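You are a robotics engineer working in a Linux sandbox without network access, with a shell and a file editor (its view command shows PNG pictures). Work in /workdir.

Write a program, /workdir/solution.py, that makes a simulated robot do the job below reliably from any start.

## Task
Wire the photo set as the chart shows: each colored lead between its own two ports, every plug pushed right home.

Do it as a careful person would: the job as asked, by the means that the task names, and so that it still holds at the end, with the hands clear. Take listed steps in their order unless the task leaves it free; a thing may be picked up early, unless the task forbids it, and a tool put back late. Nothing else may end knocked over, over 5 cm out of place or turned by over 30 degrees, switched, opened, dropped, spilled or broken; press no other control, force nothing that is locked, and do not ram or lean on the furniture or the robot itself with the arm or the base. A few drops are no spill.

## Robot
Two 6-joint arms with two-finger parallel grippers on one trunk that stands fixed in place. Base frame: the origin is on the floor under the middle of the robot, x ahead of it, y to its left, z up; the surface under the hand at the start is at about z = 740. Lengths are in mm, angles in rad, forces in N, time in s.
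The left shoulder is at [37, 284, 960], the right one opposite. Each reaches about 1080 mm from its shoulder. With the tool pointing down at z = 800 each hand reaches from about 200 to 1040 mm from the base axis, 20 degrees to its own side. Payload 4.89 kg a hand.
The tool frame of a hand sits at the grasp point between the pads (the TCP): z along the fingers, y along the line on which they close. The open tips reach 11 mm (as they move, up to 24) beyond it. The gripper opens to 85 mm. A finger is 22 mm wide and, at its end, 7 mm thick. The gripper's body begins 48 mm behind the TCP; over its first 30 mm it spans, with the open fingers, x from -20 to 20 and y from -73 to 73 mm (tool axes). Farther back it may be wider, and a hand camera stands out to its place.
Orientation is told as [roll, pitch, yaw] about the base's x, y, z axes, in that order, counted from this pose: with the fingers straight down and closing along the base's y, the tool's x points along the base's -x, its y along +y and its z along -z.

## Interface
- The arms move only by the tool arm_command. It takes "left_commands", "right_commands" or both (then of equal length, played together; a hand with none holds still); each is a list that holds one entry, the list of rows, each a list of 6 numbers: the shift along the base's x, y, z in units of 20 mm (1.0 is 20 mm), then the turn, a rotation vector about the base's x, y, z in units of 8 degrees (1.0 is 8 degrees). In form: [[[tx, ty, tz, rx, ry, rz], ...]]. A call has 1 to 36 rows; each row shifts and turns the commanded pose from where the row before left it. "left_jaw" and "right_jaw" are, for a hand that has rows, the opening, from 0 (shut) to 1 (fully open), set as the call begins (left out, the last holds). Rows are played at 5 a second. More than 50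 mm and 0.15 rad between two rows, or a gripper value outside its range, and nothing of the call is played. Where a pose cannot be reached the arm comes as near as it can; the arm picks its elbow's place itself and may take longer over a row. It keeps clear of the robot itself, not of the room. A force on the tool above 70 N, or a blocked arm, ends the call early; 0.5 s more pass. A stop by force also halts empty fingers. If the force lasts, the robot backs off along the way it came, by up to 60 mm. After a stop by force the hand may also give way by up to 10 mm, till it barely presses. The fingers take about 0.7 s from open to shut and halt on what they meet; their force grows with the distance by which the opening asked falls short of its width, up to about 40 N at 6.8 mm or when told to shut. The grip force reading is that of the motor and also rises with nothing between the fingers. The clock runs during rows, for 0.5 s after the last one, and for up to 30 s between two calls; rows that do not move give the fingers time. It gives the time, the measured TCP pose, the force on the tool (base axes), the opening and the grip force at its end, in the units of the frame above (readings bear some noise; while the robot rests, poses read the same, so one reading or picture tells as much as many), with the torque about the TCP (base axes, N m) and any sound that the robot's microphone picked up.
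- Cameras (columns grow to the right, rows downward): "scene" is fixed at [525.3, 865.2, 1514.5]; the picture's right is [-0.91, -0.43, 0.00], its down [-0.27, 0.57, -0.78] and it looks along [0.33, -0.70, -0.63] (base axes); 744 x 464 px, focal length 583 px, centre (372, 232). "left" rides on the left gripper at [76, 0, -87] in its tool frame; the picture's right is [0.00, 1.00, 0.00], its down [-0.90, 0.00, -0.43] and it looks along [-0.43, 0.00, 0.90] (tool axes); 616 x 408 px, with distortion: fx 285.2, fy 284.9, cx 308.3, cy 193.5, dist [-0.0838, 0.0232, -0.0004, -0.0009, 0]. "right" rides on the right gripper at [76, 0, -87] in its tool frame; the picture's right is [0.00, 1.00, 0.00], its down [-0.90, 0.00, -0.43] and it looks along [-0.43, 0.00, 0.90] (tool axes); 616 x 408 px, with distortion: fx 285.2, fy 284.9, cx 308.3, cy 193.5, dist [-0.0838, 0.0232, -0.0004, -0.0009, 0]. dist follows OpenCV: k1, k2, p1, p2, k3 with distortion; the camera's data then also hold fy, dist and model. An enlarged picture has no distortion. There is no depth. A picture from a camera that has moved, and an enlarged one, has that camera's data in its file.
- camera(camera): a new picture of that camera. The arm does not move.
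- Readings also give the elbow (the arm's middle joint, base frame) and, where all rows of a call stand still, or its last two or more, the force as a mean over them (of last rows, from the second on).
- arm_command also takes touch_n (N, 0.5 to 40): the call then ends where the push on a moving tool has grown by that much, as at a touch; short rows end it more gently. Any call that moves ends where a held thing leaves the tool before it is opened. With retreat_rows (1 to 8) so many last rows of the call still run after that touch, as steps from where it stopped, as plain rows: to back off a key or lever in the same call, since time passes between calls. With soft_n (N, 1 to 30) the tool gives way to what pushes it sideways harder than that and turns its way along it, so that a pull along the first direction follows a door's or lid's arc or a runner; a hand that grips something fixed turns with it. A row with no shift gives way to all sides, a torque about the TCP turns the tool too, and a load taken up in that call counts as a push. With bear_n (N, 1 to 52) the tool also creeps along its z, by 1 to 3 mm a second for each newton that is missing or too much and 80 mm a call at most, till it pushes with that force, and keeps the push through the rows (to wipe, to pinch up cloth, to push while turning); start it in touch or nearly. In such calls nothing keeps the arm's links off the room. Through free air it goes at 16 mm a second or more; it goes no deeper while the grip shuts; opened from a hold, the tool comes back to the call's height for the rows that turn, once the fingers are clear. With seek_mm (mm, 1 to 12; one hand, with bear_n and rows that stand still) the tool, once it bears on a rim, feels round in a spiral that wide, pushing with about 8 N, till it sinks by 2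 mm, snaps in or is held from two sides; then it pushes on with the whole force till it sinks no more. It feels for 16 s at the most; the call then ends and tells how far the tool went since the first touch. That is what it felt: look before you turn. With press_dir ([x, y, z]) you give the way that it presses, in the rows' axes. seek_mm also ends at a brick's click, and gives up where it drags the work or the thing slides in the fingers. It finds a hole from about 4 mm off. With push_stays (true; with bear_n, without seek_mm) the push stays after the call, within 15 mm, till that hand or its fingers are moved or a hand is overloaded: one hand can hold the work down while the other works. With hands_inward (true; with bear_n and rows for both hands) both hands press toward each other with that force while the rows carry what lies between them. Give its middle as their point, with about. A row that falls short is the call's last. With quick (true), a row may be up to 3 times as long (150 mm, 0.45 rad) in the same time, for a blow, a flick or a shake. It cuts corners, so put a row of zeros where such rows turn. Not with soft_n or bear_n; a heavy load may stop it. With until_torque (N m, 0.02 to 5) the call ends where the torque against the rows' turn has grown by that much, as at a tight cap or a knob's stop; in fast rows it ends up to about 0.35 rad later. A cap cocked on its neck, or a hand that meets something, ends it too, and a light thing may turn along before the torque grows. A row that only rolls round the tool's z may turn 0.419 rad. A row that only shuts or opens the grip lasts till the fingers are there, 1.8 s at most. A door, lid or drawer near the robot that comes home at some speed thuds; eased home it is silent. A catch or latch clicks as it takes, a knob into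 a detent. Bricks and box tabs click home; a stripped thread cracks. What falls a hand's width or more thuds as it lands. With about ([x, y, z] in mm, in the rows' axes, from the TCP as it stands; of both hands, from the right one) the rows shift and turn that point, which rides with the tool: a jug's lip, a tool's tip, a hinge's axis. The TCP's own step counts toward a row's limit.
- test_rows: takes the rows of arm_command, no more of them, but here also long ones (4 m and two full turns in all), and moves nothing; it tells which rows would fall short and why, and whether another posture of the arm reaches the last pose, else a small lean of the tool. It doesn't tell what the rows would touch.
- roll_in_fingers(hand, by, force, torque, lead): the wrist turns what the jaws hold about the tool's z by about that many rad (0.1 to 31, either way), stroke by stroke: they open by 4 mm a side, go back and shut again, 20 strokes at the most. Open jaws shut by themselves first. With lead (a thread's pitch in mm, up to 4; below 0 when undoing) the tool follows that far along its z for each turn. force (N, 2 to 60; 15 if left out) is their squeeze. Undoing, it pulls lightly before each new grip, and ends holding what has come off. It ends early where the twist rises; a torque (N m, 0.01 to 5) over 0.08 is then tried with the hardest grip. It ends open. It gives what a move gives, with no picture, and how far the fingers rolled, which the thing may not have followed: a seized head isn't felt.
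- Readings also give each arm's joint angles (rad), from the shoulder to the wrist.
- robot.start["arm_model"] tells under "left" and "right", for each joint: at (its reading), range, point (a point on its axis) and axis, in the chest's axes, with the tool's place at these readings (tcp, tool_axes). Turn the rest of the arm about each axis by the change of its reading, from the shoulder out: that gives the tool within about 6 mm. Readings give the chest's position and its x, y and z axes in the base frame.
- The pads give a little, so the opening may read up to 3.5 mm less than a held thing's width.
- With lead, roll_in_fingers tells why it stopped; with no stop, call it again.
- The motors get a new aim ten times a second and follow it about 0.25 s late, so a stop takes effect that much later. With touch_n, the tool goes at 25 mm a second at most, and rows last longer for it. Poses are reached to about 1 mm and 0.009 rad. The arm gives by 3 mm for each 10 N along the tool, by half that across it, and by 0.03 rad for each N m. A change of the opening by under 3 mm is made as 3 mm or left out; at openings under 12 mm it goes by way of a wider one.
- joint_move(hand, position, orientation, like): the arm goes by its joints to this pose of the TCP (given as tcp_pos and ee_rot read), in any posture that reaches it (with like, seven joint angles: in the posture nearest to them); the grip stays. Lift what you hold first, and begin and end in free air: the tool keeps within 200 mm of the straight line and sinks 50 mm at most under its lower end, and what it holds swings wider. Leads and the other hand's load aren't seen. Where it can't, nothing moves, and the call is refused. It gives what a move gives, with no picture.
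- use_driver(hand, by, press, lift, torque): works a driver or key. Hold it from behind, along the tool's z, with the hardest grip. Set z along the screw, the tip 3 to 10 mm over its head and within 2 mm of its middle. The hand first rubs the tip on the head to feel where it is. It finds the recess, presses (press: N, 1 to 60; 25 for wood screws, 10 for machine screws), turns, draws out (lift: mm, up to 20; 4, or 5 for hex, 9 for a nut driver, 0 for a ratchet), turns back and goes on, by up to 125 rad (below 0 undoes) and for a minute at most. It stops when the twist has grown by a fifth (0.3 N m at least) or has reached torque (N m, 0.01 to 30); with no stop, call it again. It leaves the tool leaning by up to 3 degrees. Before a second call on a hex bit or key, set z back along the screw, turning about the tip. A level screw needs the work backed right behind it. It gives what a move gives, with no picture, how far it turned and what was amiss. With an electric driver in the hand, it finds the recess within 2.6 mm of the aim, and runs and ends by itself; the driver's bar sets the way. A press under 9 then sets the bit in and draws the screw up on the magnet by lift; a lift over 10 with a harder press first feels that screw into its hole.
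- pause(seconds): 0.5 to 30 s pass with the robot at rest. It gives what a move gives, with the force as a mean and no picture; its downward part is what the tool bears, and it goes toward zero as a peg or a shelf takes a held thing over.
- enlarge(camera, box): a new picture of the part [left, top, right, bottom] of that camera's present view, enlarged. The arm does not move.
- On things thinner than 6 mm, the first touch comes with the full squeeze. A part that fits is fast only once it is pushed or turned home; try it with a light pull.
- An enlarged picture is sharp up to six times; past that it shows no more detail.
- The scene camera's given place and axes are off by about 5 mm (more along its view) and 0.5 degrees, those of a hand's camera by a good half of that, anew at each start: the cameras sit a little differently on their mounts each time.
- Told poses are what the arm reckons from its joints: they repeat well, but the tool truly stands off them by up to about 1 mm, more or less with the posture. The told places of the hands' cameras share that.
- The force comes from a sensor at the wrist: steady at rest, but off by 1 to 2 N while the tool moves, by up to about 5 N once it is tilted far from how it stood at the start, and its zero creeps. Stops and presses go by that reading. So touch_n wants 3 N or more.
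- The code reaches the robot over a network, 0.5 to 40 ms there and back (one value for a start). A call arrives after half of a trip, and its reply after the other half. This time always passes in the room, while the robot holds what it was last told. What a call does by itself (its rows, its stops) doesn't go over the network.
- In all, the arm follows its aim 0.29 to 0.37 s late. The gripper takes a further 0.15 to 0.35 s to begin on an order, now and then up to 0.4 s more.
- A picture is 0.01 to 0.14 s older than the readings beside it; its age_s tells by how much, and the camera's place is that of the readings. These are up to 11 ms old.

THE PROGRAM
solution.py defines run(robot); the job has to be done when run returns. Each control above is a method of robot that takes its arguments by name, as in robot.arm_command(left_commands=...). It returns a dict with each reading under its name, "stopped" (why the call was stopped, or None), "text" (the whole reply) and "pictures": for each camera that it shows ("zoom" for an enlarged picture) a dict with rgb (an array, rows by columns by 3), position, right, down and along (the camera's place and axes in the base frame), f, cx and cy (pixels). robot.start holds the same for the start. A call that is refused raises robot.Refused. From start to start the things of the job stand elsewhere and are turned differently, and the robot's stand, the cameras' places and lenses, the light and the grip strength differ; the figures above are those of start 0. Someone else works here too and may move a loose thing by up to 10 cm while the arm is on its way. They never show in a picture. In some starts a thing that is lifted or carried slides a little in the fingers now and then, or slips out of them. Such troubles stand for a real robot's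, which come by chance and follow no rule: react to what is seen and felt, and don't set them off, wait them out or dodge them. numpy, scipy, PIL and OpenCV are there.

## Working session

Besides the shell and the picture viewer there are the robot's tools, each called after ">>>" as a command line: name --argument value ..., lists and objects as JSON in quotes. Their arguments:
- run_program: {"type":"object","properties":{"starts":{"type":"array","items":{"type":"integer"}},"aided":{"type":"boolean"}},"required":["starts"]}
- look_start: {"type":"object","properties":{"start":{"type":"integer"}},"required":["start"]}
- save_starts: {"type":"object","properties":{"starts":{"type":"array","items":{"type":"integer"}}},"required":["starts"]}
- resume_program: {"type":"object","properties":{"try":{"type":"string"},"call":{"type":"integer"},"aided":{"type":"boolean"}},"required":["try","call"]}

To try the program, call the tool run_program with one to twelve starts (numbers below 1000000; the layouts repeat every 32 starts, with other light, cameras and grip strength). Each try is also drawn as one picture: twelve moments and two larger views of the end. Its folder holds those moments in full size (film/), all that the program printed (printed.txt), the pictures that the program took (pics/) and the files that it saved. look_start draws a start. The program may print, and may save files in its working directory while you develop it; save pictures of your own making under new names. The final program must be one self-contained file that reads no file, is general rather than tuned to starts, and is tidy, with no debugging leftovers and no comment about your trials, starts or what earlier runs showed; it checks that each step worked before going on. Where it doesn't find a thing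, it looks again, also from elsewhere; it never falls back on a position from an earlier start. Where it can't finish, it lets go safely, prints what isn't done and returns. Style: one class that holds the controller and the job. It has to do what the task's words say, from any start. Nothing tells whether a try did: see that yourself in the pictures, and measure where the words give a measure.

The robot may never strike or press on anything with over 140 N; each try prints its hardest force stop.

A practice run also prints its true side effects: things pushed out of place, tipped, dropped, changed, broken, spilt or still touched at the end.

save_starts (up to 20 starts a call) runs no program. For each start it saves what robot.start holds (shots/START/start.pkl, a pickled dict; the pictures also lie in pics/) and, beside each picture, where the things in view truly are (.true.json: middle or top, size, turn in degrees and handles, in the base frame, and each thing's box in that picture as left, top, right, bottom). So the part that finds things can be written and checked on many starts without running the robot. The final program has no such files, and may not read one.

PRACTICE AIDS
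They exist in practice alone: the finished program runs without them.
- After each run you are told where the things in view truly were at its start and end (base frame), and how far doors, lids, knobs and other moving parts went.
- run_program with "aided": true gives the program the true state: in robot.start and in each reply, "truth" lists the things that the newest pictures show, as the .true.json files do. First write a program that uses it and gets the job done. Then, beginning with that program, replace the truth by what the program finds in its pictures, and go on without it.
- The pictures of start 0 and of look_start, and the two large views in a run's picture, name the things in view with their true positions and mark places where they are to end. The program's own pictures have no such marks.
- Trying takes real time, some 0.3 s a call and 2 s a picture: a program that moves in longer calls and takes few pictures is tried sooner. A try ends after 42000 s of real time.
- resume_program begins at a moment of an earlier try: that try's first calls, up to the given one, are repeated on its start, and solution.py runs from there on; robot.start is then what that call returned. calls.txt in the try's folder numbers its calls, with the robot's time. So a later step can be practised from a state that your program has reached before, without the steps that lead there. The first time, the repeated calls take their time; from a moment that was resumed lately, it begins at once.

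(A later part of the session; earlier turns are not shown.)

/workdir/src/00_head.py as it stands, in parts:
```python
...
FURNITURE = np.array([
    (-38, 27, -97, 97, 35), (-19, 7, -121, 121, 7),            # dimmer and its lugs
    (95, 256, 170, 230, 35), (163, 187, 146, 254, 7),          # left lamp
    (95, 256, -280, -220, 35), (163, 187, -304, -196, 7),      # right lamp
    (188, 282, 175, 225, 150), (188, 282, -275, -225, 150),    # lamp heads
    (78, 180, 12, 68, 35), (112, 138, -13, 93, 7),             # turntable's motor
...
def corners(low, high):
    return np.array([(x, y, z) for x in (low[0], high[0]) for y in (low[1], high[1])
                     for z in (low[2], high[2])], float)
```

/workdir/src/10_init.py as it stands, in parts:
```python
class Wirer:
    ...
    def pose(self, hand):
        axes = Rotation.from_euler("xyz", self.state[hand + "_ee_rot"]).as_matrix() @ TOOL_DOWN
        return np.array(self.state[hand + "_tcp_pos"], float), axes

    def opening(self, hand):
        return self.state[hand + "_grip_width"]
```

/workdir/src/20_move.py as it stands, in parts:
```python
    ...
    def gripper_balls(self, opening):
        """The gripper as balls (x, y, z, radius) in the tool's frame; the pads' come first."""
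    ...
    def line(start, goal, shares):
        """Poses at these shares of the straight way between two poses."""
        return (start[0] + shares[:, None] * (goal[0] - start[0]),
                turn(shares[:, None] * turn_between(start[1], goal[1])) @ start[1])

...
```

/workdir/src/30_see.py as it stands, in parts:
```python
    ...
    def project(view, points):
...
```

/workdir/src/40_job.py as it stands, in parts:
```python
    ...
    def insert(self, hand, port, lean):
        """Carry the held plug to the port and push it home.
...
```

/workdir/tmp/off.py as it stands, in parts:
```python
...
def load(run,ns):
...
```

```bash
cd /workdir && ls runs | tail -20; cat tmp/off.py tmp/pic.py tmp/mm.py tmp/resume.py exp.sh build.sh; cat runs/018_start22/log.txt | cut -c1-170 | head -120
```

```text
013_start0
013_start1
013_start2
013_start3
013_start4
013_start5
014_start1
015_start2
017_start1
017_start2
017_start6
017_start7
018_start1
018_start15
018_start19
018_start2
018_start22
018_start25
018_start29
018_start6
import sys,pickle,glob,os,cv2,numpy as np,time
sys.path.insert(0,'/workdir'); sys.path.insert(0,'/workdir/tmp'); sys.dont_write_bytecode=True
from solution import *
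from pic import pic
def calls(run): return sorted(int(os.path.basename(f)[1:-4]) for f in glob.glob(f'/workdir/runs/{run}/s[0-9]*.pkl'))
def load(run,ns):
    start=pickle.load(open(f"/workdir/shots/{int(run.split('start')[1])%32}/start.pkl",'rb'))
    j=Wirer(SimpleNamespace(start=start,Refused=KeyError)); j.note=print; j.probe=lambda *a:None
    views=[]
    for n in ns:
        rec=pickle.load(open(f'/workdir/runs/{run}/s{n:03d}.pkl','rb'))
        state,pics,j.mount,j.origin,j.set_axes,j.ports,j.wired,j.held=rec[:8]
        (cam,p),=pics.items(); p=dict(p,rgb=cv2.imread(pic(run,n))[...,::-1].copy())
        def call(name,**k): j.state=dict(state,pictures={cam:p})
        j.call=call
        views.append(j.take(cam))
    return j,views
import sys,glob,os
def pic(run,n):
    S=sorted(int(os.path.basename(f)[1:-4]) for f in glob.glob(f'/workdir/runs/{run}/s[0-9]*.pkl'))
    P=sorted(f for f in glob.glob(f'/workdir/runs/{run}/pics/*.png') if not os.path.basename(f).startswith('000_'))
    k=max(i for i,s in enumerate(S) if s<=n)
    return P[k]
if __name__=='__main__': print(*[pic(sys.argv[1],int(n)) for n in sys.argv[2:]])
import sys,cv2,numpy as np
out=sys.argv[1]; nc=int(sys.argv[2]); fs=sys.argv[3:]
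ims=[cv2.imread(f) for f in fs]
H=max(i.shape[0] for i in ims); W=max(i.shape[1] for i in ims)
o=[]
for f,i in zip(fs,ims):
    c=np.zeros((H,W,3),np.uint8); c[:i.shape[0],:i.shape[1]]=i; cv2.putText(c,f.split('/')[-1][:-4],(3,14),0,0.5,(255,0,255),1); o.append(c)
while len(o)%nc:o.append(np.zeros((H,W,3),np.uint8))
cv2.imwrite(out,np.vstack([np.hstack(o[i:i+nc]) for i in range(0,len(o),nc)]))


def resumed(robot, folder, call):
    start = pickle.load(open(f"/workdir/shots/{int(folder.split('start')[1]) % 32}/start.pkl", "rb"))
    state, pics, mount, origin, set_axes, ports, wired, held, *more = pickle.load(open(f"/workdir/runs/{folder}/s{call:03d}.pkl", "rb"))
    class R:
        Refused = robot.Refused
        def __getattr__(s, k): return getattr(robot, k)
    r = R(); r.start = dict(start, **({"truth": []} if "truth" in robot.start else {}))
    job = Dev(r)
    job.state = state; job.mount = mount; job.origin = origin; job.set_axes = set_axes; job.ports = ports; job.wired = wired; job.held = held; job.n = call
    if more: job.standing, job.loose, job.cords, job.failures = more
    return job

#!/bin/sh
cd /workdir && cat src/00_head.py src/10_init.py src/20_move.py src/30_see.py src/40_job.py src/90_dev.py tmp/resume.py tmp/exp.py > solution.py && python3 -m py_compile solution.py && rm -rf __pycache__
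#!/bin/sh
cd /workdir && cat src/00_head.py src/10_init.py src/20_move.py src/30_see.py src/40_job.py src/90_dev.py > solution.py && python3 -m py_compile solution.py && rm -rf __pycache__
[14 t23] origin [787.91  79.   740.01]
[21 t39]   loose yellow [-61.  72.   7.] dir -88 tilt [ 1. -4.] (13.0, 13.0) fit 0.97 True
[21 t39]   loose yellow [-115.   71.    7.] dir -88 tilt [1. 1.] (13.0, 13.0) fit 0.95 True
[21 t39] shift ('yellow', 'left', 90, 1) (4.0, 4.0) [-58.74 134.8    2.  ] 22.0 3.84
[25 t57] grip 2.9 31.2 [-0.01  0.   -0.79]
[26 t60] lay down [ 44.82 239.02  26.79] 0.77
[38 t97]   loose yellow [-112.   69.    7.] dir -106 tilt [ 1. -0.] (13.0, 13.0) fit 0.96 True
[38 t97]   loose yellow [ 20. 191.  14.] dir -114 tilt [-20. -11.] (13.0, 13.0) fit 0.95 False
[38 t97] plan left lamp ('yellow', 'left', 60, 1) open 20.0 lean 202.5 cost 5.8 5.47
[40 t108] close [805.79 268.73 754.04] [-0.9  -1.35 -0.33] [-0.   -0.04  0.01] fit 0.98 False
[43 t114] grip 13.3 30.8 [ 0.4  -0.   -1.01]
[46 t125]   truth hover off(plug axes) [ 0.44 -0.85 -2.99] tilt 2 yaw 114.0
[52 t133] press [-0.23 -0.97] 9.5:2 9.2:10 9.2:16 9.3:23
[54 t135]   truth rim off(plug axes) [ 0.51 -1.11 -3.06] tilt 0 yaw 114.0
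[55 t143] seek [-3.83 -5.67  2.1 ] None stopped in row 3 (left hand): the arm was blocked (forearm on something outside)
[57 t146]   call None None stopped in row 3 (left hand): the arm was blocked (forearm on something outside); the comm
[57 t146] press [-3.43 -5.37] 2.5:-11 3.1:1
[60 t149]   call None None stopped in row 2 (left hand): the arm was blocked (forearm on something outside); the comm
[60 t149] press [-3.23 -5.67] 3.5:-0 4.1:-0 4.1:1
[61 t149]   truth failed off(plug axes) [ 0.34 -0.7  -2.78] tilt 6 yaw 116.0
[61 t149] TROUBLE wire_plug yellow the plug did not go into left lamp
[62 t149]   truth lost off(plug axes) [ 0.34 -0.7  -2.78] tilt 6 yaw 116.0
[63 t151] lay down [ 46.72 249.53  29.86] 1.77
[75 t184] check left lamp False None None
[75 t184] check dimmer LAMP A False None None
[75 t184] check turntable False None None
[75 t184] check dimmer MOTOR False None None
[82 t196] check battery False None None
[82 t196] check dimmer POWER False None None
[82 t196] check right lamp False None None
[82 t196] check dimmer LAMP B False None None
[89 t210]   loose yellow [-100.  107.    7.] dir -137 tilt [-0.  2.] (13.0, 13.0) fit 0.97 True
[89 t210]   loose yellow [ 44. 234.  17.] dir -106 tilt [-23. -10.] (13.0, 13.0) fit 0.97 False
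[89 t210] plan left lamp ('yellow', 'left', 38, 1) open 31.0 lean 255.0 cost 0.16 0.0
[91 t224] close [831.08 312.93 756.88] [ 0.04 -0.54 -0.61] [-0.02 -0.07  0.02] fit 0.97 False
[94 t232] grip 13.3 31.0 [-0.19 -0.    0.48]
[97 t243]   truth hover off(plug axes) [ 2.91  0.17 -5.45] tilt 4 yaw 166.0
[102 t250] press [ 0.04 -0.1 ] 11.6:6 11.5:12 11.6:21
[104 t251]   truth rim off(plug axes) [ 2.36 -0.65 -5.55] tilt 4 yaw 166.0
[105 t263] seek [-0.86 -7.3   6.47] None stopped in row 3 (left hand): it sank and bears again, or is held from two sides
[111 t270] press [-1.56 -7.  ] 6.4:7 6.1:14 5.4:20 1.9:21 snap 1.7:28 1.0:34
[121 t292]   loose yellow [-80. 104.   7.] dir -141 tilt [-0.  3.] (13.0, 13.0) fit 0.95 True
[121 t292] plan dimmer LAMP A ('yellow', 'left', 63, -1) open 24.0 lean 187.5 cost 6.96 6.29
[121 t292] shift ('yellow', 'left', 90, -1) (13.0, 13.0) [-80.37 103.56   6.79] 31.0 0.33
[123 t305] close [706.15 180.85 746.51] [-1.   -1.4  -0.28] [0.04 0.04 0.  ] fit 0.97 True
[126 t311] grip 12.7 30.7 [ 0.1  -0.    0.28]
[127 t314] lay down [-74.85 119.11  26.22] 0.53
[139 t348]   loose yellow [-74. 124.   7.] dir -107 tilt [-0. -2.] (13.0, 13.0) fit 0.96 True
[139 t348] plan dimmer LAMP A ('yellow', 'left', 38, 1) open 31.0 lean 255.0 cost 0.83 0.8
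[141 t359] close [710.66 201.85 746.51] [-2.87 -0.54 -0.4 ] [-0.02 -0.04 -0.01] fit 0.97 True
[144 t366] grip 13.3 30.6 [0.14 0.   0.07]
[147 t378]   truth hover off(plug axes) [ 0.44 -0.38 -0.93] tilt 1 yaw 76.0
[155 t389] press [ 0.23 -0.9 ] 8.9:2 6.3:5 4.8:10 1.7:10 snap 0.3:15 0.2:24
[165 t411]   loose green [-15. 195.  13.] dir -87 tilt [ 3. 28.] (13.0, 13.0) fit 0.77 False
[165 t411] plan turntable ('green', 'left', 38, 1) open 31.0 lean 240.0 cost 0.23 0.0
[167 t422] close [770.6  275.1  753.95] [-1.2   1.18  1.19] [-0.03  0.05 -0.04] fit 0.73 False
[169 t426]   call 5 None stopped in row 7 (left hand): the force on the tool changed by as much as was asked; the c
[169 t426] touch [ 0.13 -0.03  3.4 ]
[171 t429] grip 0.0 24.7 [ 3.7   0.   -2.55]
[171 t429] TROUBLE wire_plug green the fingers did not close on the plug
[180 t449] check left lamp True 0.71 0.92
[180 t449] check dimmer LAMP A True 1.07 0.93
[180 t449] check turntable False None None
[180 t449] check dimmer MOTOR False None None
[187 t462] check battery False None None
[187 t462] check dimmer POWER False None None
[187 t462] check right lamp False None None
[187 t462] check dimmer LAMP B False None None
[194 t476]   loose green [-16. 195.  13.] dir -88 tilt [  2. -20.] (13.0, 13.0) fit 0.78 False
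[194 t476] plan turntable ('green', 'left', 45, 1) open 31.0 lean 180.0 cost 0.94 0.3
[196 t486] close [770.16 274.88 753.6 ] [-1.47  0.81  0.87] [-0.01  0.07 -0.06] fit 0.75 False
[198 t490]   call 5 None stopped in row 7 (left hand): the force on the tool changed by as much as was asked; the c
[198 t490] touch [0.78 0.34 4.12]
[198 t490] TROUBLE wire_plug green something is in the fingers' way
[206 t509] check left lamp True 0.68 0.9
[206 t509] check dimmer LAMP A True 1.22 0.94
[206 t509] check turntable False None None
[206 t509] check dimmer MOTOR False None None
[213 t521] check battery False None None
[213 t521] check dimmer POWER False None None
[213 t521] check right lamp False None None
[213 t521] check dimmer LAMP B False None None
[220 t534]   loose green [-16. 195.  13.] dir -88 tilt [  1. -36.] (13.0, 13.0) fit 0.77 False
[220 t534] plan turntable ('green', 'left', 38, 1) open 31.0 lean 210.0 cost 1.43 1.0
[222 t545] close [770.68 275.02 754.21] [-0.95  0.98  1.2 ] [-0.03  0.02 -0.03] fit 0.72 False
[224 t549]   call 5 None stopped in row 7 (left hand): the force on the tool changed by as much as was asked; the c
[224 t549] touch [-0.77 -0.04  2.52]
[226 t552] grip 0.0 24.9 [ 2.82  0.   -1.73]
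[226 t552] TROUBLE wire_plug green the fingers did not close on the plug
[235 t572] check left lamp True 0.71 0.9
[235 t572] check dimmer LAMP A True 1.28 0.94
[235 t572] check turntable False None None
[235 t572] check dimmer MOTOR False None None
[242 t585] check battery False None None
[242 t585] check dimmer POWER False None None
[242 t585] check right lamp False None None
[242 t585] check dimmer LAMP B False None None
[249 t599]   loose green [-13. 194.   7.] dir -84 tilt [ -0. -11.] (13.0, 13.0) fit 0.77 True
[249 t599] plan turntable ('green', 'left', 45, 1) open 31.0 lean 247.5 cost 2.16 1.3
[251 t609] close [771.49 272.98 746.51] [-2.43 -0.22 -0.71] [ 0.01 -0.19 -0.03] fit 0.7 True
[253 t613]   call 5 None stopped in row 7 (left hand): the force on the tool changed by as much as was asked; the c
[253 t613] touch [ 0.15 -0.14  6.2 ]
[253 t613] TROUBLE wire_plug green something is in the fingers' way
[261 t632] check left lamp True 0.72 0.92
[261 t632] check dimmer LAMP A True 0.98 0.93
[261 t632] check turntable False None None
[261 t632] check dimmer MOTOR False None None
[268 t646] check battery False None None
[268 t646] check dimmer POWER False None None
[268 t646] check right lamp False None None
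[268 t646] check dimmer LAMP B False None None
[275 t660]   loose green [-16. 195.  13.] dir -89 tilt [ 2. 42.] (13.0, 13.0) fit 0.79 False
[275 t660] plan turntable ('green', 'left', 52, 1) open 31.0 lean 112.5 cost 2.61 0.7
[277 t670] close [770.29 274.37 754.  ] [-0.99  0.22  1.15] [-0.05  0.01 -0.05] fit 0.74 False
[279 t675]   call 5 None stopped in row 7 (left hand): the force on the tool changed by as much as was asked; the c
[279 t675] touch [0.28 0.4  2.88]
[281 t678] grip 0.0 25.2 [ 2.47 -0.   -3.  ]
[281 t678] TROUBLE wire_plug green the fingers did not close on the plug
[290 t698] check left lamp True 0.69 0.9
[290 t698] check dimmer LAMP A True 1.01 0.94
```

View /workdir/start0/pics/000_scene.png

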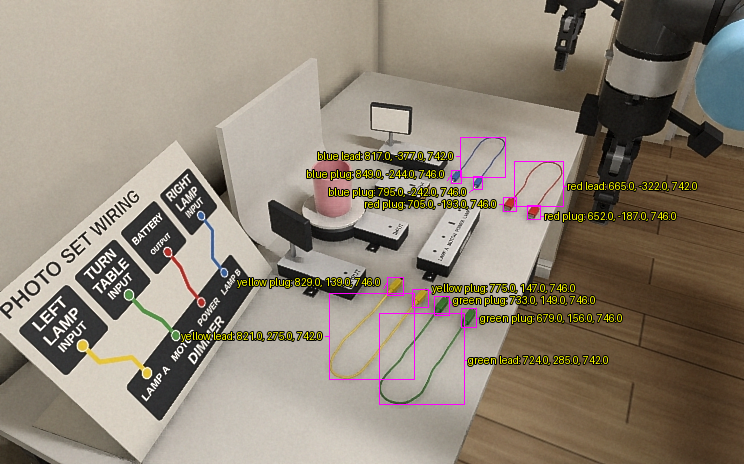

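```bash
cd /workdir && grep -n "red" runs/018_start22/log.txt | cut -c1-170 | head -30; python3 tmp/mm.py tmp/v.png 3 $(python3 tmp/pic.py 018_start22 17 19 21 161 165 167)
```

```text
179:[415 t972]   loose red [ -64. -102.    6.] dir 91 tilt [ 1. -1.] (18.0, 13.0) fit 0.95 True
180:[415 t972]   loose red [-118. -103.    6.] dir 91 tilt [0. 1.] (18.0, 13.0) fit 0.8 True
181:[415 t972] plan battery ('red', 'right', 38, 1) open 29.0 lean 270.0 cost 4.95 2.39
185:[419 t989] TROUBLE wire_plug red something is in the fingers' way
194:[441 t1032]   loose red [ -64. -102.    6.] dir 91 tilt [ 1. -1.] (18.0, 13.0) fit 0.95 True
195:[441 t1032]   loose red [-118. -103.    6.] dir 91 tilt [0. 1.] (18.0, 13.0) fit 0.8 True
196:[441 t1032] plan battery ('red', 'right', 38, 1) open 29.0 lean 270.0 cost 6.95 3.39
197:[441 t1032] shift ('red', 'right', 65, 1) (18.0, 13.0) [ -63.81 -101.55    6.29] 29.0 3.17
201:[445 t1048] TROUBLE wire_plug red something is in the fingers' way
210:[467 t1090]   loose red [ -64. -102.    6.] dir 91 tilt [ 1. -1.] (18.0, 13.0) fit 0.95 True
211:[467 t1090]   loose red [-117. -106.    9.] dir 89 tilt [ 1. -6.] (13.0, 18.0) fit 0.8 True
212:[467 t1090] plan battery ('red', 'right', 38, 1) open 29.0 lean 270.0 cost 6.93 3.37
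216:[471 t1106] TROUBLE wire_plug red something is in the fingers' way
225:[493 t1148]   loose red [ -64. -102.    6.] dir 91 tilt [ 1. -1.] (18.0, 13.0) fit 0.95 True
226:[493 t1148]   loose red [-118. -103.    6.] dir 91 tilt [0. 1.] (18.0, 13.0) fit 0.79 True
227:[493 t1148] plan battery ('red', 'right', 38, 1) open 29.0 lean 270.0 cost 8.91 4.35
231:[497 t1164] TROUBLE wire_plug red something is in the fingers' way
240:[519 t1206]   loose red [ -64. -102.    6.] dir 90 tilt [ 1. -1.] (18.0, 13.0) fit 0.95 True
241:[519 t1206]   loose red [-118. -103.    6.] dir 91 tilt [0. 2.] (18.0, 13.0) fit 0.79 True
242:[519 t1206] plan battery ('red', 'right', 38, 1) open 29.0 lean 270.0 cost 10.94 5.38
246:[523 t1222] TROUBLE wire_plug red something is in the fingers' way
255:[545 t1264]   loose red [ -64. -102.    6.] dir 91 tilt [ 1. -1.] (18.0, 13.0) fit 0.95 True
256:[545 t1264]   loose red [-118. -103.    6.] dir 91 tilt [0. 2.] (18.0, 13.0) fit 0.79 True
257:[545 t1264] plan battery ('red', 'right', 38, 1) open 29.0 lean 270.0 cost 12.93 6.37
258:[545 t1264] shift ('red', 'right', 65, -1) (18.0, 13.0) [ -63.85 -101.7     6.3 ] 29.0 3.12
262:[549 t1280] TROUBLE wire_plug red something is in the fingers' way
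271:[571 t1322]   loose red [ -64. -102.    6.] dir 90 tilt [ 1. -1.] (18.0, 13.0) fit 0.96 True
272:[571 t1322]   loose red [-118. -103.    6.] dir 91 tilt [0. 1.] (18.0, 13.0) fit 0.8 True
273:[571 t1322] plan battery ('red', 'right', 38, 1) open 29.0 lean 270.0 cost 12.92 6.36
277:[575 t1338] TROUBLE wire_plug red something is in the fingers' way
```

View /workdir/tmp/v.png

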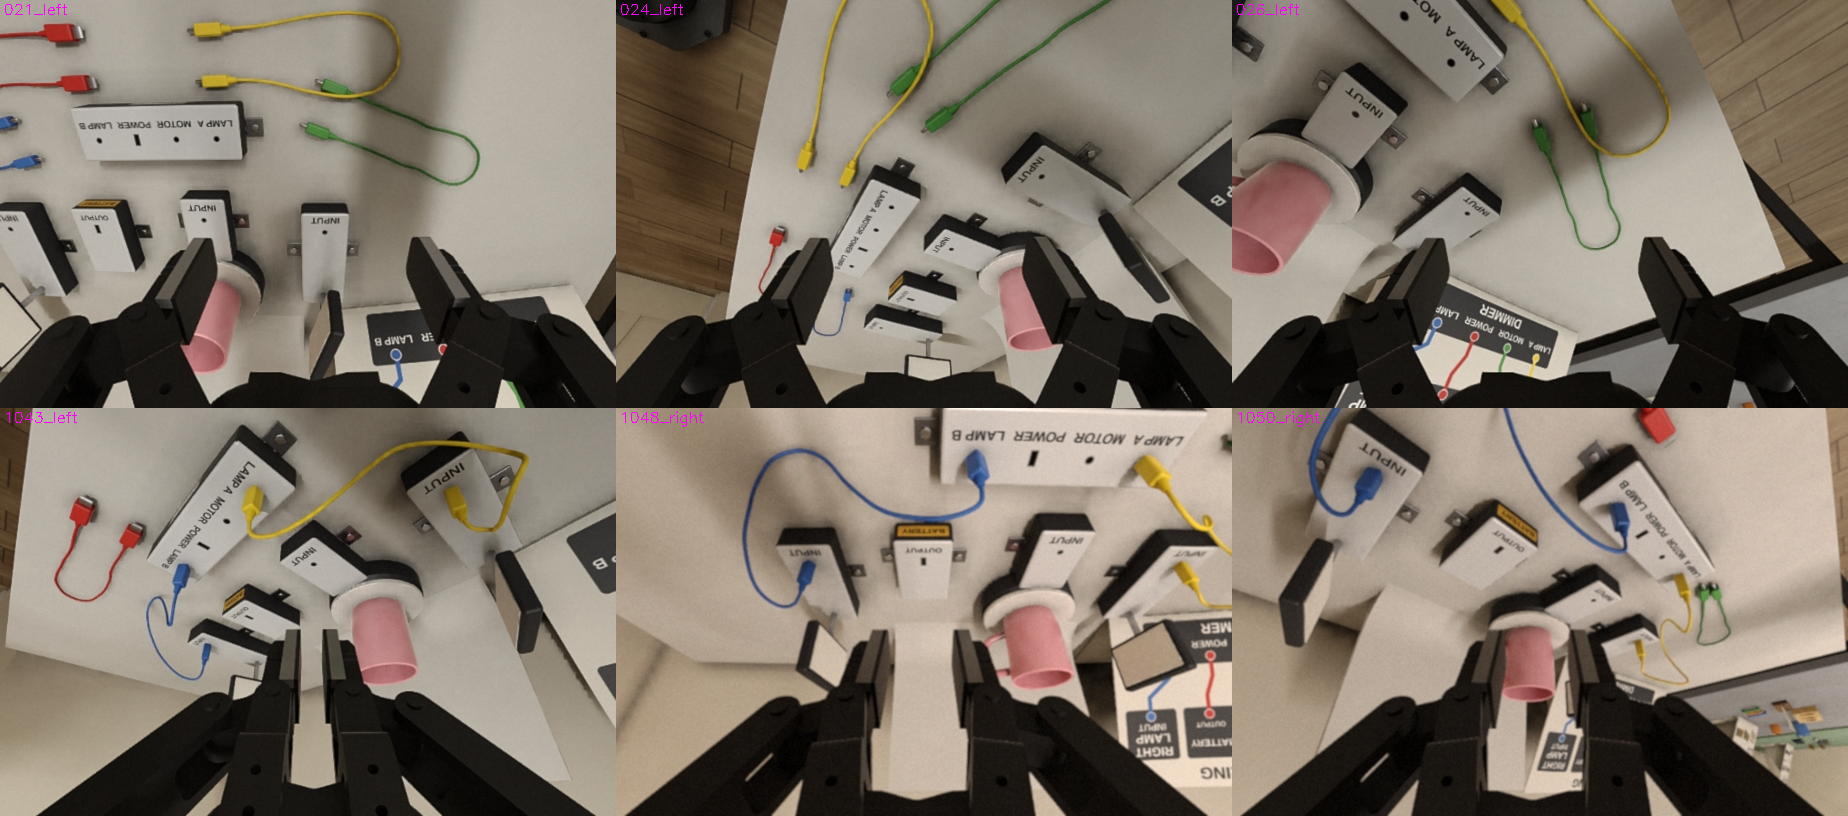

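```bash
cd /workdir && sed -i "s|    P=sorted(f for f in glob.glob(f'/workdir/runs/{run}/pics/\*.png') if not os.path.basename(f).startswith('000_'))|    P=sorted((f for f in glob.glob(f'/workdir/runs/{run}/pics/*.png') if not os.path.basename(f).startswith('000_')),key=lambda f:int(os.path.basename(f).split('_')[0]))|" tmp/pic.py && sed -n 181,186p runs/018_start22/log.txt | cut -c1-170; python3 tmp/mm.py tmp/v.png 3 $(python3 tmp/pic.py 018_start22 161 165 167 411 415 417)
```

```text
[415 t972] plan battery ('red', 'right', 38, 1) open 29.0 lean 270.0 cost 4.95 2.39
[417 t985] close [724.52 -22.55 746.51] [0.02 0.36 0.22] [-0.01  0.02 -0.  ] fit 0.96 True
[419 t989]   call 5 None stopped in row 3 (right hand): the force on the tool changed by as much as was asked; the 
[419 t989] touch [ 0.35 -0.67 17.45]
[419 t989] TROUBLE wire_plug red something is in the fingers' way
[428 t1010] check left lamp True 0.64 0.91
```

View /workdir/tmp/v.png

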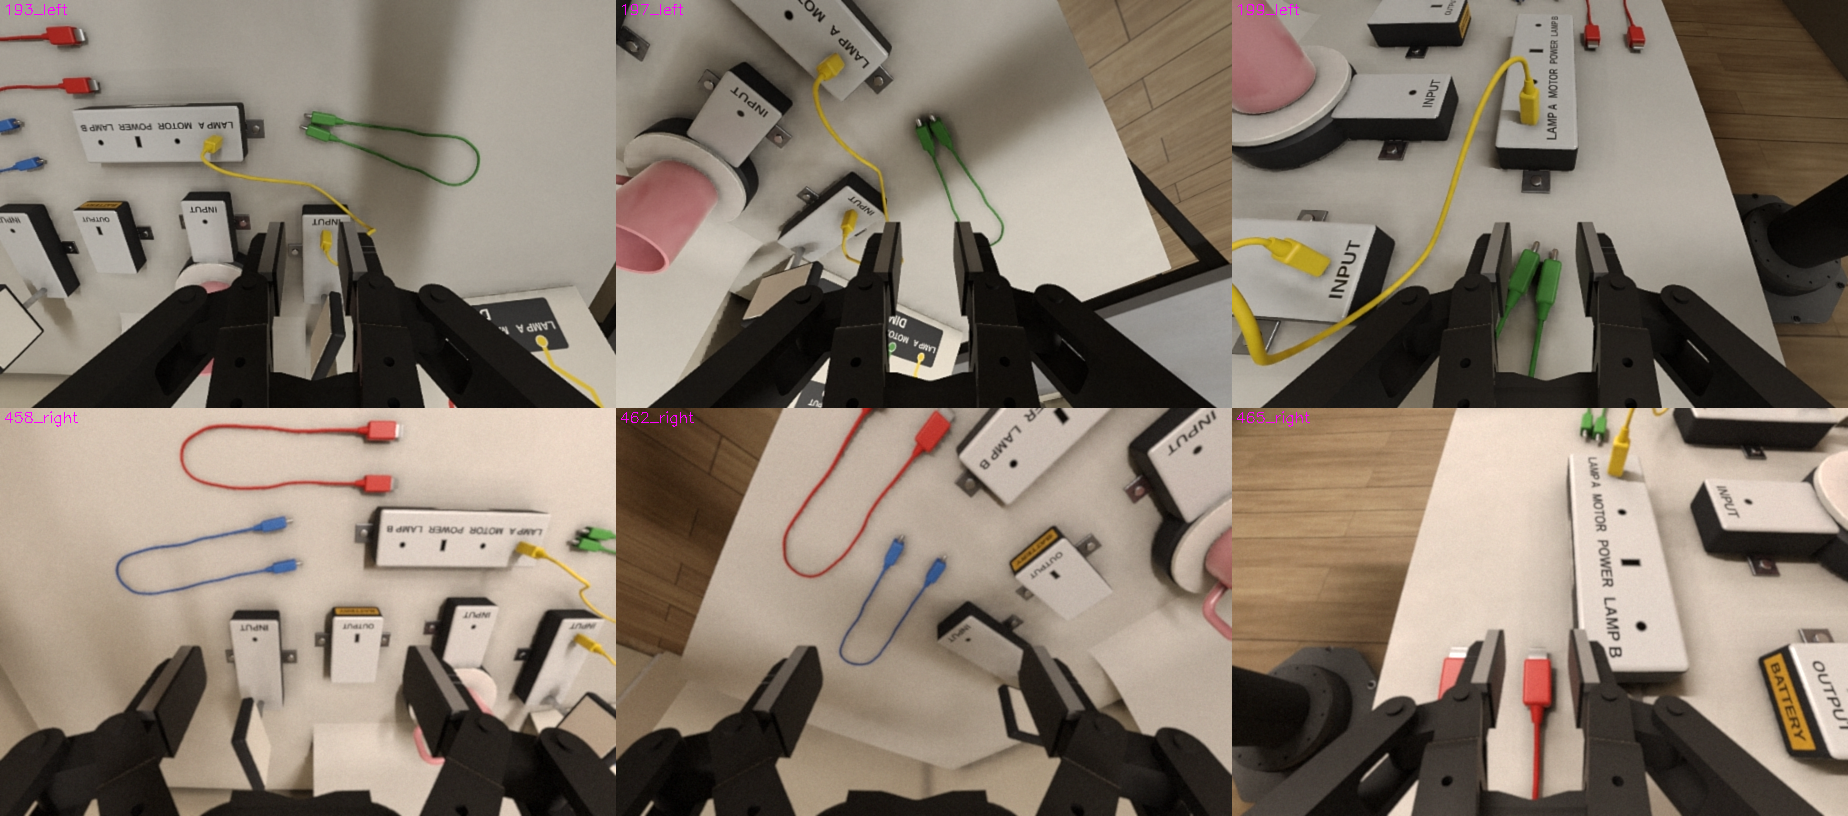

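```bash
cd /workdir && awk 'NR>=179' runs/018_start22/log.txt | grep -E "touch|plan|shift" | cut -c1-130 | head -40; python3 - <<'E'
import json,glob
for f in sorted(glob.glob('/workdir/shots/22/pics/*scene*.true.json')):
    for t in json.load(open(f)): print({k:t[k] for k in t if k in('name','centre','top','middle','size','yaw')})
E
grep -n "^41[6-9]\|^ *41[6-9]" runs/018_start22/calls.txt | cut -c1-300
```

```text
[415 t972] plan battery ('red', 'right', 38, 1) open 29.0 lean 270.0 cost 4.95 2.39
[419 t989] touch [ 0.35 -0.67 17.45]
[441 t1032] plan battery ('red', 'right', 38, 1) open 29.0 lean 270.0 cost 6.95 3.39
[441 t1032] shift ('red', 'right', 65, 1) (18.0, 13.0) [ -63.81 -101.55    6.29] 29.0 3.17
[445 t1048] touch [ 0.18 -0.93 21.19]
[467 t1090] plan battery ('red', 'right', 38, 1) open 29.0 lean 270.0 cost 6.93 3.37
[471 t1106] touch [ 0.1  -0.8  17.45]
[493 t1148] plan battery ('red', 'right', 38, 1) open 29.0 lean 270.0 cost 8.91 4.35
[497 t1164] touch [ 0.11 -0.6  17.55]
[519 t1206] plan battery ('red', 'right', 38, 1) open 29.0 lean 270.0 cost 10.94 5.38
[523 t1222] touch [ 0.82 -0.74 18.05]
[545 t1264] plan battery ('red', 'right', 38, 1) open 29.0 lean 270.0 cost 12.93 6.37
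[545 t1264] shift ('red', 'right', 65, -1) (18.0, 13.0) [ -63.85 -101.7     6.3 ] 29.0 3.12
[549 t1280] touch [ 0.3  -0.14 20.51]
[571 t1322] plan battery ('red', 'right', 38, 1) open 29.0 lean 270.0 cost 12.92 6.36
[575 t1338] touch [ 0.73 -0.77 17.45]
[597 t1381] plan battery ('red', 'right', 38, 1) open 29.0 lean 270.0 cost 14.95 7.39
[601 t1397] touch [ 0.11 -0.05 17.75]
[623 t1442] plan battery ('red', 'right', 38, 1) open 29.0 lean 270.0 cost 16.9 8.34
[627 t1458] touch [ 0.35 -0.39 17.35]
[649 t1502] plan right lamp ('blue', 'right', 52, 1) open 31.0 lean 120.0 cost 1.53 1.4
[676 t1565] plan dimmer LAMP B ('blue', 'right', 38, 1) open 31.0 lean 135.0 cost 0.02 0.0
[717 t1658] plan turntable ('green', 'left', 55, -1) open 31.0 lean 97.5 cost 4.4 2.8
[717 t1658] shift ('green', 'left', 78, 1) (13.0, 13.0) [ -4.69 187.85  14.74] 31.0 0.07
[745 t1723] plan turntable ('green', 'left', 55, -1) open 31.0 lean 97.5 cost 4.22 2.8
[749 t1740] touch [-0.09 -0.11  3.08]
[774 t1791] plan turntable ('green', 'left', 38, 1) open 31.0 lean 210.0 cost 4.52 3.0
[802 t1856] plan turntable ('green', 'left', 45, 1) open 31.0 lean 180.0 cost 5.03 3.3
[830 t1918] plan turntable ('green', 'left', 38, 1) open 31.0 lean 150.0 cost 5.94 4.0
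[858 t1983] plan turntable ('green', 'left', 52, 1) open 31.0 lean 247.5 cost 6.23 2.7
[886 t2049] plan turntable ('green', 'left', 55, -1) open 31.0 lean 240.0 cost 6.08 3.8
[914 t2114] plan turntable ('green', 'left', 60, 1) open 31.0 lean 112.5 cost 6.32 2.2
[942 t2178] plan turntable ('green', 'left', 45, 1) open 31.0 lean 187.5 cost 7.0 4.3
[969 t2238] plan dimmer POWER ('red', 'right', 45, 1) open 29.0 lean 270.0 cost 5.38 2.67
[973 t2253] touch [-0.11 -0.64 18.24]
[995 t2296] plan dimmer POWER ('red', 'right', 45, 1) open 29.0 lean 270.0 cost 7.47 3.72
[995 t2296] shift ('red', 'right', 78, 1) (18.0, 13.0) [ -63.67 -101.74    6.29] 36.0 3.26
[1013 t2349] plan dimmer POWER ('red', 'right', 45, 1) open 36.0 lean 270.0 cost 4.88 1.3
[1054 t2443] plan battery ('red', 'left', 38, 1) open 31.0 lean 180.0 cost 0.6 0.58
[1085 t2523] plan dimmer POWER ('red', 'right', 52, 1) open 36.0 lean 270.0 cost 6.53 0.7
{}
{}
416:416 985.2 s arm_command
417:417 985.2 s camera
418:418 987.7 s arm_command
419:419 989.0 s arm_command
```

```bash
cd /workdir && ls shots/22 shots/22/pics; python3 - <<'E'
import json,glob
for s in (22,0,17):
  for f in sorted(glob.glob(f'/workdir/shots/{s}/pics/*scene*.true.json')):
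    d=json.load(open(f))
    for t in (d if isinstance(d,list) else d.get('things',d)):
        if 'plug' not in t['name'] and 'lead' not in t['name']: print(s,str(t)[:260])
E
```

```text
shots/22:
pics
start.pkl

shots/22/pics:
000_left.json
000_left.png
000_left.true.json
000_right.json
000_right.png
000_right.true.json
000_scene.json
000_scene.png
000_scene.true.json
```

```bash
cd /workdir && ls tmp; python3 - <<'E'
import sys; sys.path.insert(0,'tmp')
from off import *
j,v=load('018_start22',[417])
view=v[0]
img=cv2.resize(view.rgb[...,::-1],None,fx=3,fy=3,interpolation=cv2.INTER_CUBIC)
for b in FURNITURE[:2]:
    c=corners((b[0],b[2],0),(b[1],b[3],b[4]))
    p=j.project(view,j.origin+c@j.set_axes.T)
    for i in range(8):
        for k in range(i):
            if bin(i^k).count('1')==1: cv2.line(img,tuple(((p[i]+.5)*3).astype(int)),tuple(((p[k]+.5)*3).astype(int)),(0,255,0),1)
tcp,ax=j.pose('right')
for *c,r in j.gripper_balls(j.opening('right')):
    w=tcp+ax@c; d=(w-view.at)@view.axes[:,2]
    if d>30: cv2.circle(img,tuple(((j.project(view,w)+.5)*3).astype(int)),int(r*view.matrix[0,0]/d*3),(255,0,255),1)
cv2.imwrite('tmp/v.png',img)
E
```

```text
ba.py
base.py
base2.py
cal.pkl
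col.py
exp.py
geo.py
kin.py
m0.png
m1.png
m2.png
m3.png
mm.py
mont.py
mont2.py
off.py
origins.npy
ov.py
oy.txt
pic.py
ports.py
resume.py
src_v1
t0.png
t1.png
t1.py
t2.py
t3.py
tc.py
tk.py
tmap.py
tmap2.py
torig.py
tp.py
tpl.py
tplan.py
v.png
```

View /workdir/tmp/v.png

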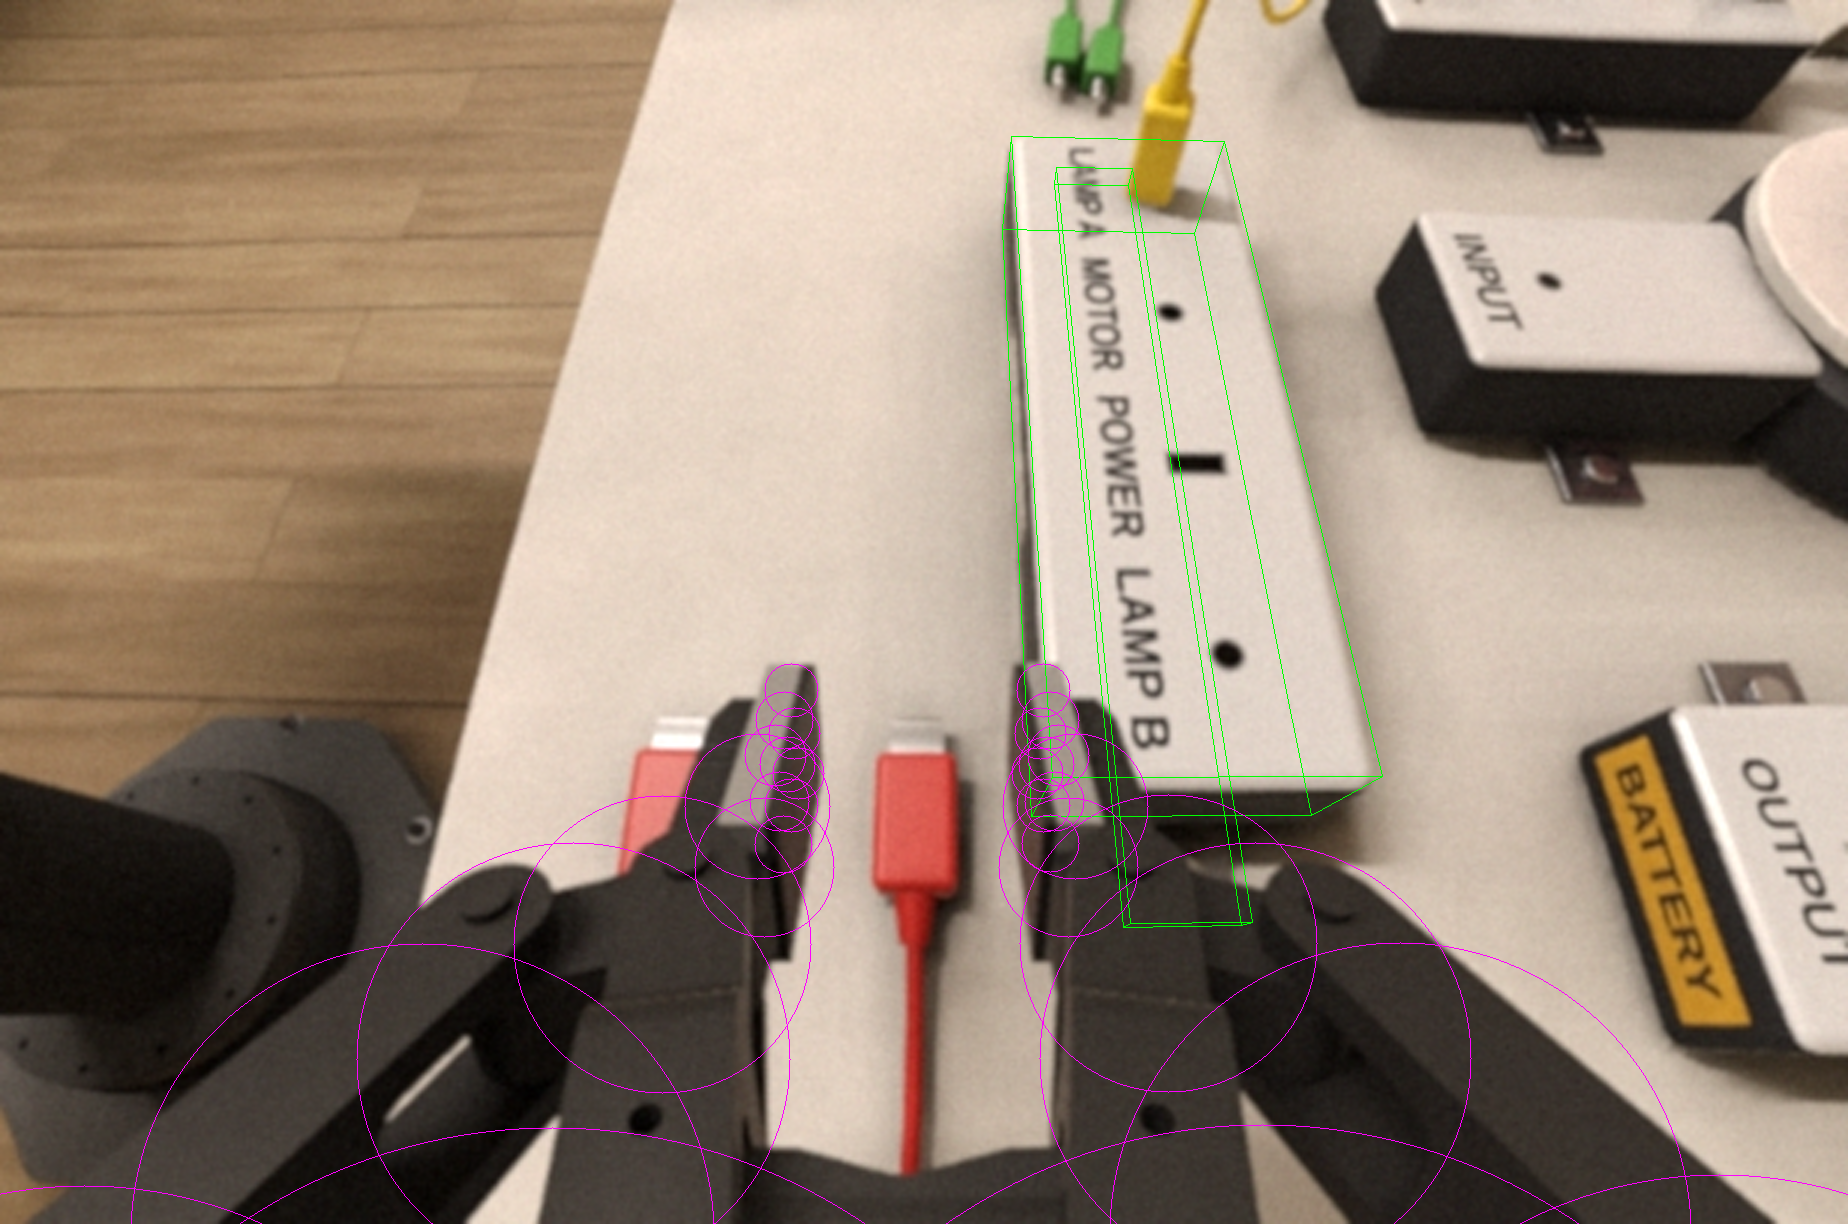

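```bash
cd /workdir && grep -vE "check |close |^\S+ \S+ grip" runs/018_start2/log.txt | cut -c1-150
```

```text
[14 t24] origin [839.39 130.17 739.98]
[21 t38]   loose yellow [  6. 170.   7.] dir -100 tilt [-0.  0.] (13.0, 13.0) fit 0.97 True
[21 t38]   loose yellow [ 59. 160.   7.] dir -100 tilt [-0.  1.] (13.0, 13.0) fit 0.96 True
[21 t38] shift ('yellow', 'left', 105, 1) (13.0, 13.0) [ 59.12 159.79   6.56] 31.0 0.83
[27 t60] lay down [ 43.83 233.32  28.53] 0.24
[39 t94]   loose yellow [ 20. 207.   7.] dir -99 tilt [-0. -2.] (13.0, 13.0) fit 0.96 True
[39 t94]   loose yellow [ 47. 232.   7.] dir -113 tilt [-0. -3.] (13.0, 13.0) fit 0.9 True
[39 t94] plan left lamp ('yellow', 'left', 60, 1) open 31.0 lean 202.5 cost 3.11 2.8
[47 t124]   truth hover off(plug axes) [1.46 0.85 0.66] tilt 1 yaw 111.0
[56 t136] press [-0.94 -0.34] 9.6:3 8.2:6 7.1:11 5.7:16 1.4:15 snap 1.3:22 1.2:28
[66 t157]   loose yellow [ 18. 207.   7.] dir -150 tilt [ 0. -1.] (13.0, 13.0) fit 0.96 True
[66 t157] plan dimmer LAMP A ('yellow', 'left', 72, -1) open 31.0 lean 150.0 cost 4.89 3.9
[66 t157] shift ('yellow', 'left', 78, 1) (13.0, 13.0) [ 18.13 207.11   6.67] 31.0 0.07
[72 t177] lay down [ 45.63 243.56  28.63] 0.54
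[84 t210]   loose yellow [ 45. 236.   7.] dir -134 tilt [-0. -4.] (13.0, 13.0) fit 0.9 True
[84 t210] plan dimmer LAMP A ('yellow', 'left', 72, -1) open 31.0 lean 150.0 cost 5.24 4.13
[93 t247]   truth hover off(plug axes) [ 4.05 -0.15 -0.2 ] tilt 1 yaw -29.0
[100 t257] press [-1.29 -0.35] 10.4:5 9.1:11 6.9:15 4.2:16 snap 4.1:25
[110 t282]   loose green [-70. 223.   6.] dir -64 tilt [ 1. -0.] (13.0, 13.0) fit 0.95 True
[110 t282]   loose green [-21. 246.   6.] dir -64 tilt [0. 2.] (13.0, 13.0) fit 0.92 True
[110 t282] plan turntable ('green', 'left', 38, 1) open 31.0 lean 232.5 cost 0.44 0.0
[118 t318]   truth hover off(plug axes) [-0.03  0.26  0.17] tilt 1 yaw 142.0
[127 t330] press [-1.54 -0.44] 8.8:-1 7.7:5 4.1:6 3.4:9 -0.6:10 snap -0.8:18 -0.8:23
[137 t352]   loose green [-85. 210.   6.] dir 180 tilt [-0.  2.] (13.0, 13.0) fit 0.96 True
[137 t352] plan dimmer MOTOR ('green', 'left', 52, 1) open 31.0 lean 195.0 cost 0.81 0.7
[145 t384]   truth hover off(plug axes) [1.87 0.02 0.9 ] tilt 1 yaw 15.0
[154 t396] press [-1.14 -0.22] 10.3:3 8.7:8 7.3:13 6.1:18 1.5:18 snap 1.6:24 1.5:29
[165 t422]   loose red [ -88. -213.    7.] dir 88 tilt [0. 0.] (18.0, 13.0) fit 0.9 True
[165 t422]   loose red [-142. -211.    7.] dir 88 tilt [-0.  1.] (18.0, 13.0) fit 0.72 True
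[165 t422] plan dimmer POWER ('red', 'right', 38, 1) open 36.0 lean 270.0 cost 1.23 0.0
[173 t458]   truth hover off(plug axes) [1.89 0.34 0.5 ] tilt 0 yaw 179.0
[183 t471] press [-1.7  -0.34] 10.6:2 10.4:10 10.4:16 6.5:17 6.3:23 1.6:22 snap 1.6:28 1.2:32
[207 t517]   loose red [  3. -18.  40.] dir -110 tilt [32.  8.] (18.0, 13.0) fit 0.8 False
[207 t517] shift ('red', 'right', 65, -1) (18.0, 13.0) [ -0.18 -23.74  49.11] 36.0 1.02
[213 t537]   call 40 pop 
[214 t539] lay down [  41.11 -166.75   28.93] 2.82
[226 t574]   loose red [  44. -160.    7.] dir 60 tilt [ 1. -0.] (18.0, 13.0) fit 0.96 True
[226 t574]   loose red [-140. -189.    7.] dir -157 tilt [-0.  1.] (18.0, 13.0) fit 0.73 True
[226 t574] plan dimmer POWER ('red', 'right', 38, 1) open 36.0 lean 270.0 cost 1.04 0.0
[234 t610]   truth hover off(plug axes) [1.05 0.15 0.19] tilt 0 yaw 179.0
[244 t623] press [-1.3  -0.44] 9.5:2 9.4:9 9.0:14 5.7:16 5.4:21 0.5:21 snap 0.5:26 0.5:31
[268 t670]   loose red [  4. -18.  37.] dir -114 tilt [28. 10.] (18.0, 13.0) fit 0.78 False
[268 t670] shift ('red', 'right', 50, 1) (18.0, 13.0) [ -0.16 -23.84  48.95] 36.0 1.29
[274 t692]   call 40 pop 
[275 t694] lay down [  38.93 -170.54   28.1 ] 2.84
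[287 t732]   loose red [  47. -160.    7.] dir 59 tilt [1. 1.] (18.0, 13.0) fit 0.97 True
[287 t732]   loose red [-116. -183.    7.] dir -157 tilt [-0.  2.] (18.0, 13.0) fit 0.81 True
[287 t732] plan dimmer POWER ('red', 'right', 38, 1) open 36.0 lean 270.0 cost 1.04 0.0
[295 t768]   truth hover off(plug axes) [ 0.9  0.1 -0.3] tilt 0 yaw 180.0
[305 t781] press [-1.2  -0.24] 9.7:3 9.3:9 7.3:12 5.6:15 5.7:21 1.1:20 snap 1.1:27 1.1:30
[329 t828]   loose red [-115. -181.    9.] dir -147 tilt [-12.   4.] (18.0, 13.0) fit 0.69 False
[329 t828] plan battery ('red', 'right', 38, 1) open 31.0 lean 180.0 cost 0.24 0.22
[335 t852]   call 40 pop stopped in row 8 (right hand): the force on the tool changed by as much as was asked; the 
[338 t863] TROUBLE wire_plug red the plug does not come out of dimmer POWER
[358 t898]   loose red [-115. -181.    9.] dir -147 tilt [-12.   5.] (18.0, 13.0) fit 0.69 False
[359 t906] plan battery ('red', 'left', 38, 1) open 31.0 lean 180.0 cost 0.53 0.5
[368 t946]   truth hover off(plug axes) [ 1.48  0.45 -1.02] tilt 3 yaw -179.0
[380 t962] press [-1.86 -0.09] 10.2:3 10.0:9 8.0:10 7.8:16 5.2:18 5.0:23 1.1:24 snap 1.1:28 1.1:31 1.0:35
[391 t989]   loose red [ -63. -170.    7.] dir -171 tilt [-0.  2.] (18.0, 13.0) fit 0.95 True
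[391 t989] shift ('red', 'right', 78, 1) (18.0, 13.0) [ -62.56 -169.79    6.62] 36.0 0.07
[397 t1008] lay down [ -42.93 -163.57   28.31] 0.66
[409 t1042]   loose red [ -45. -157.    7.] dir 130 tilt [ 0. -3.] (18.0, 13.0) fit 0.97 True
[409 t1042] plan dimmer POWER ('red', 'right', 52, 1) open 36.0 lean 270.0 cost 3.97 0.77
[417 t1072]   truth hover off(plug axes) [2.25 0.31 0.36] tilt 1 yaw -179.0
[425 t1083] press [-1.39 -0.63] 10.7:4 8.3:7 6.2:11 1.8:10 snap 1.7:17 1.5:24
[435 t1107]   loose blue [  -2. -230.    7.] dir 72 tilt [ 0. -5.] (13.0, 13.0) fit 0.94 True
[435 t1107]   loose blue [  49. -247.    7.] dir 72 tilt [ 1. -5.] (13.0, 13.0) fit 0.94 True
[435 t1107] plan right lamp ('blue', 'right', 38, 1) open 31.0 lean 142.5 cost 0.49 0.0
[443 t1137]   truth hover off(plug axes) [ 2.04 -0.01  1.33] tilt 1 yaw 51.0
[452 t1149] press [-0.49 -0.72] 9.8:2 7.9:6 6.6:11 5.9:14 2.5:16 snap 1.1:19 1.0:26
[462 t1171]   loose blue [  -6. -229.    7.] dir 133 tilt [ 0. -2.] (13.0, 13.0) fit 0.91 True
[462 t1171] plan dimmer LAMP B ('blue', 'right', 60, 1) open 31.0 lean 172.5 cost 2.06 1.78
[470 t1201]   truth hover off(plug axes) [1.75 0.28 0.15] tilt 0 yaw 173.0
[479 t1213] press [-1.5  -0.17] 9.5:3 6.9:8 6.0:13 4.9:17 1.0:16 snap 0.8:22 0.8:28
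[498 t1255] end cpu 76.68
```

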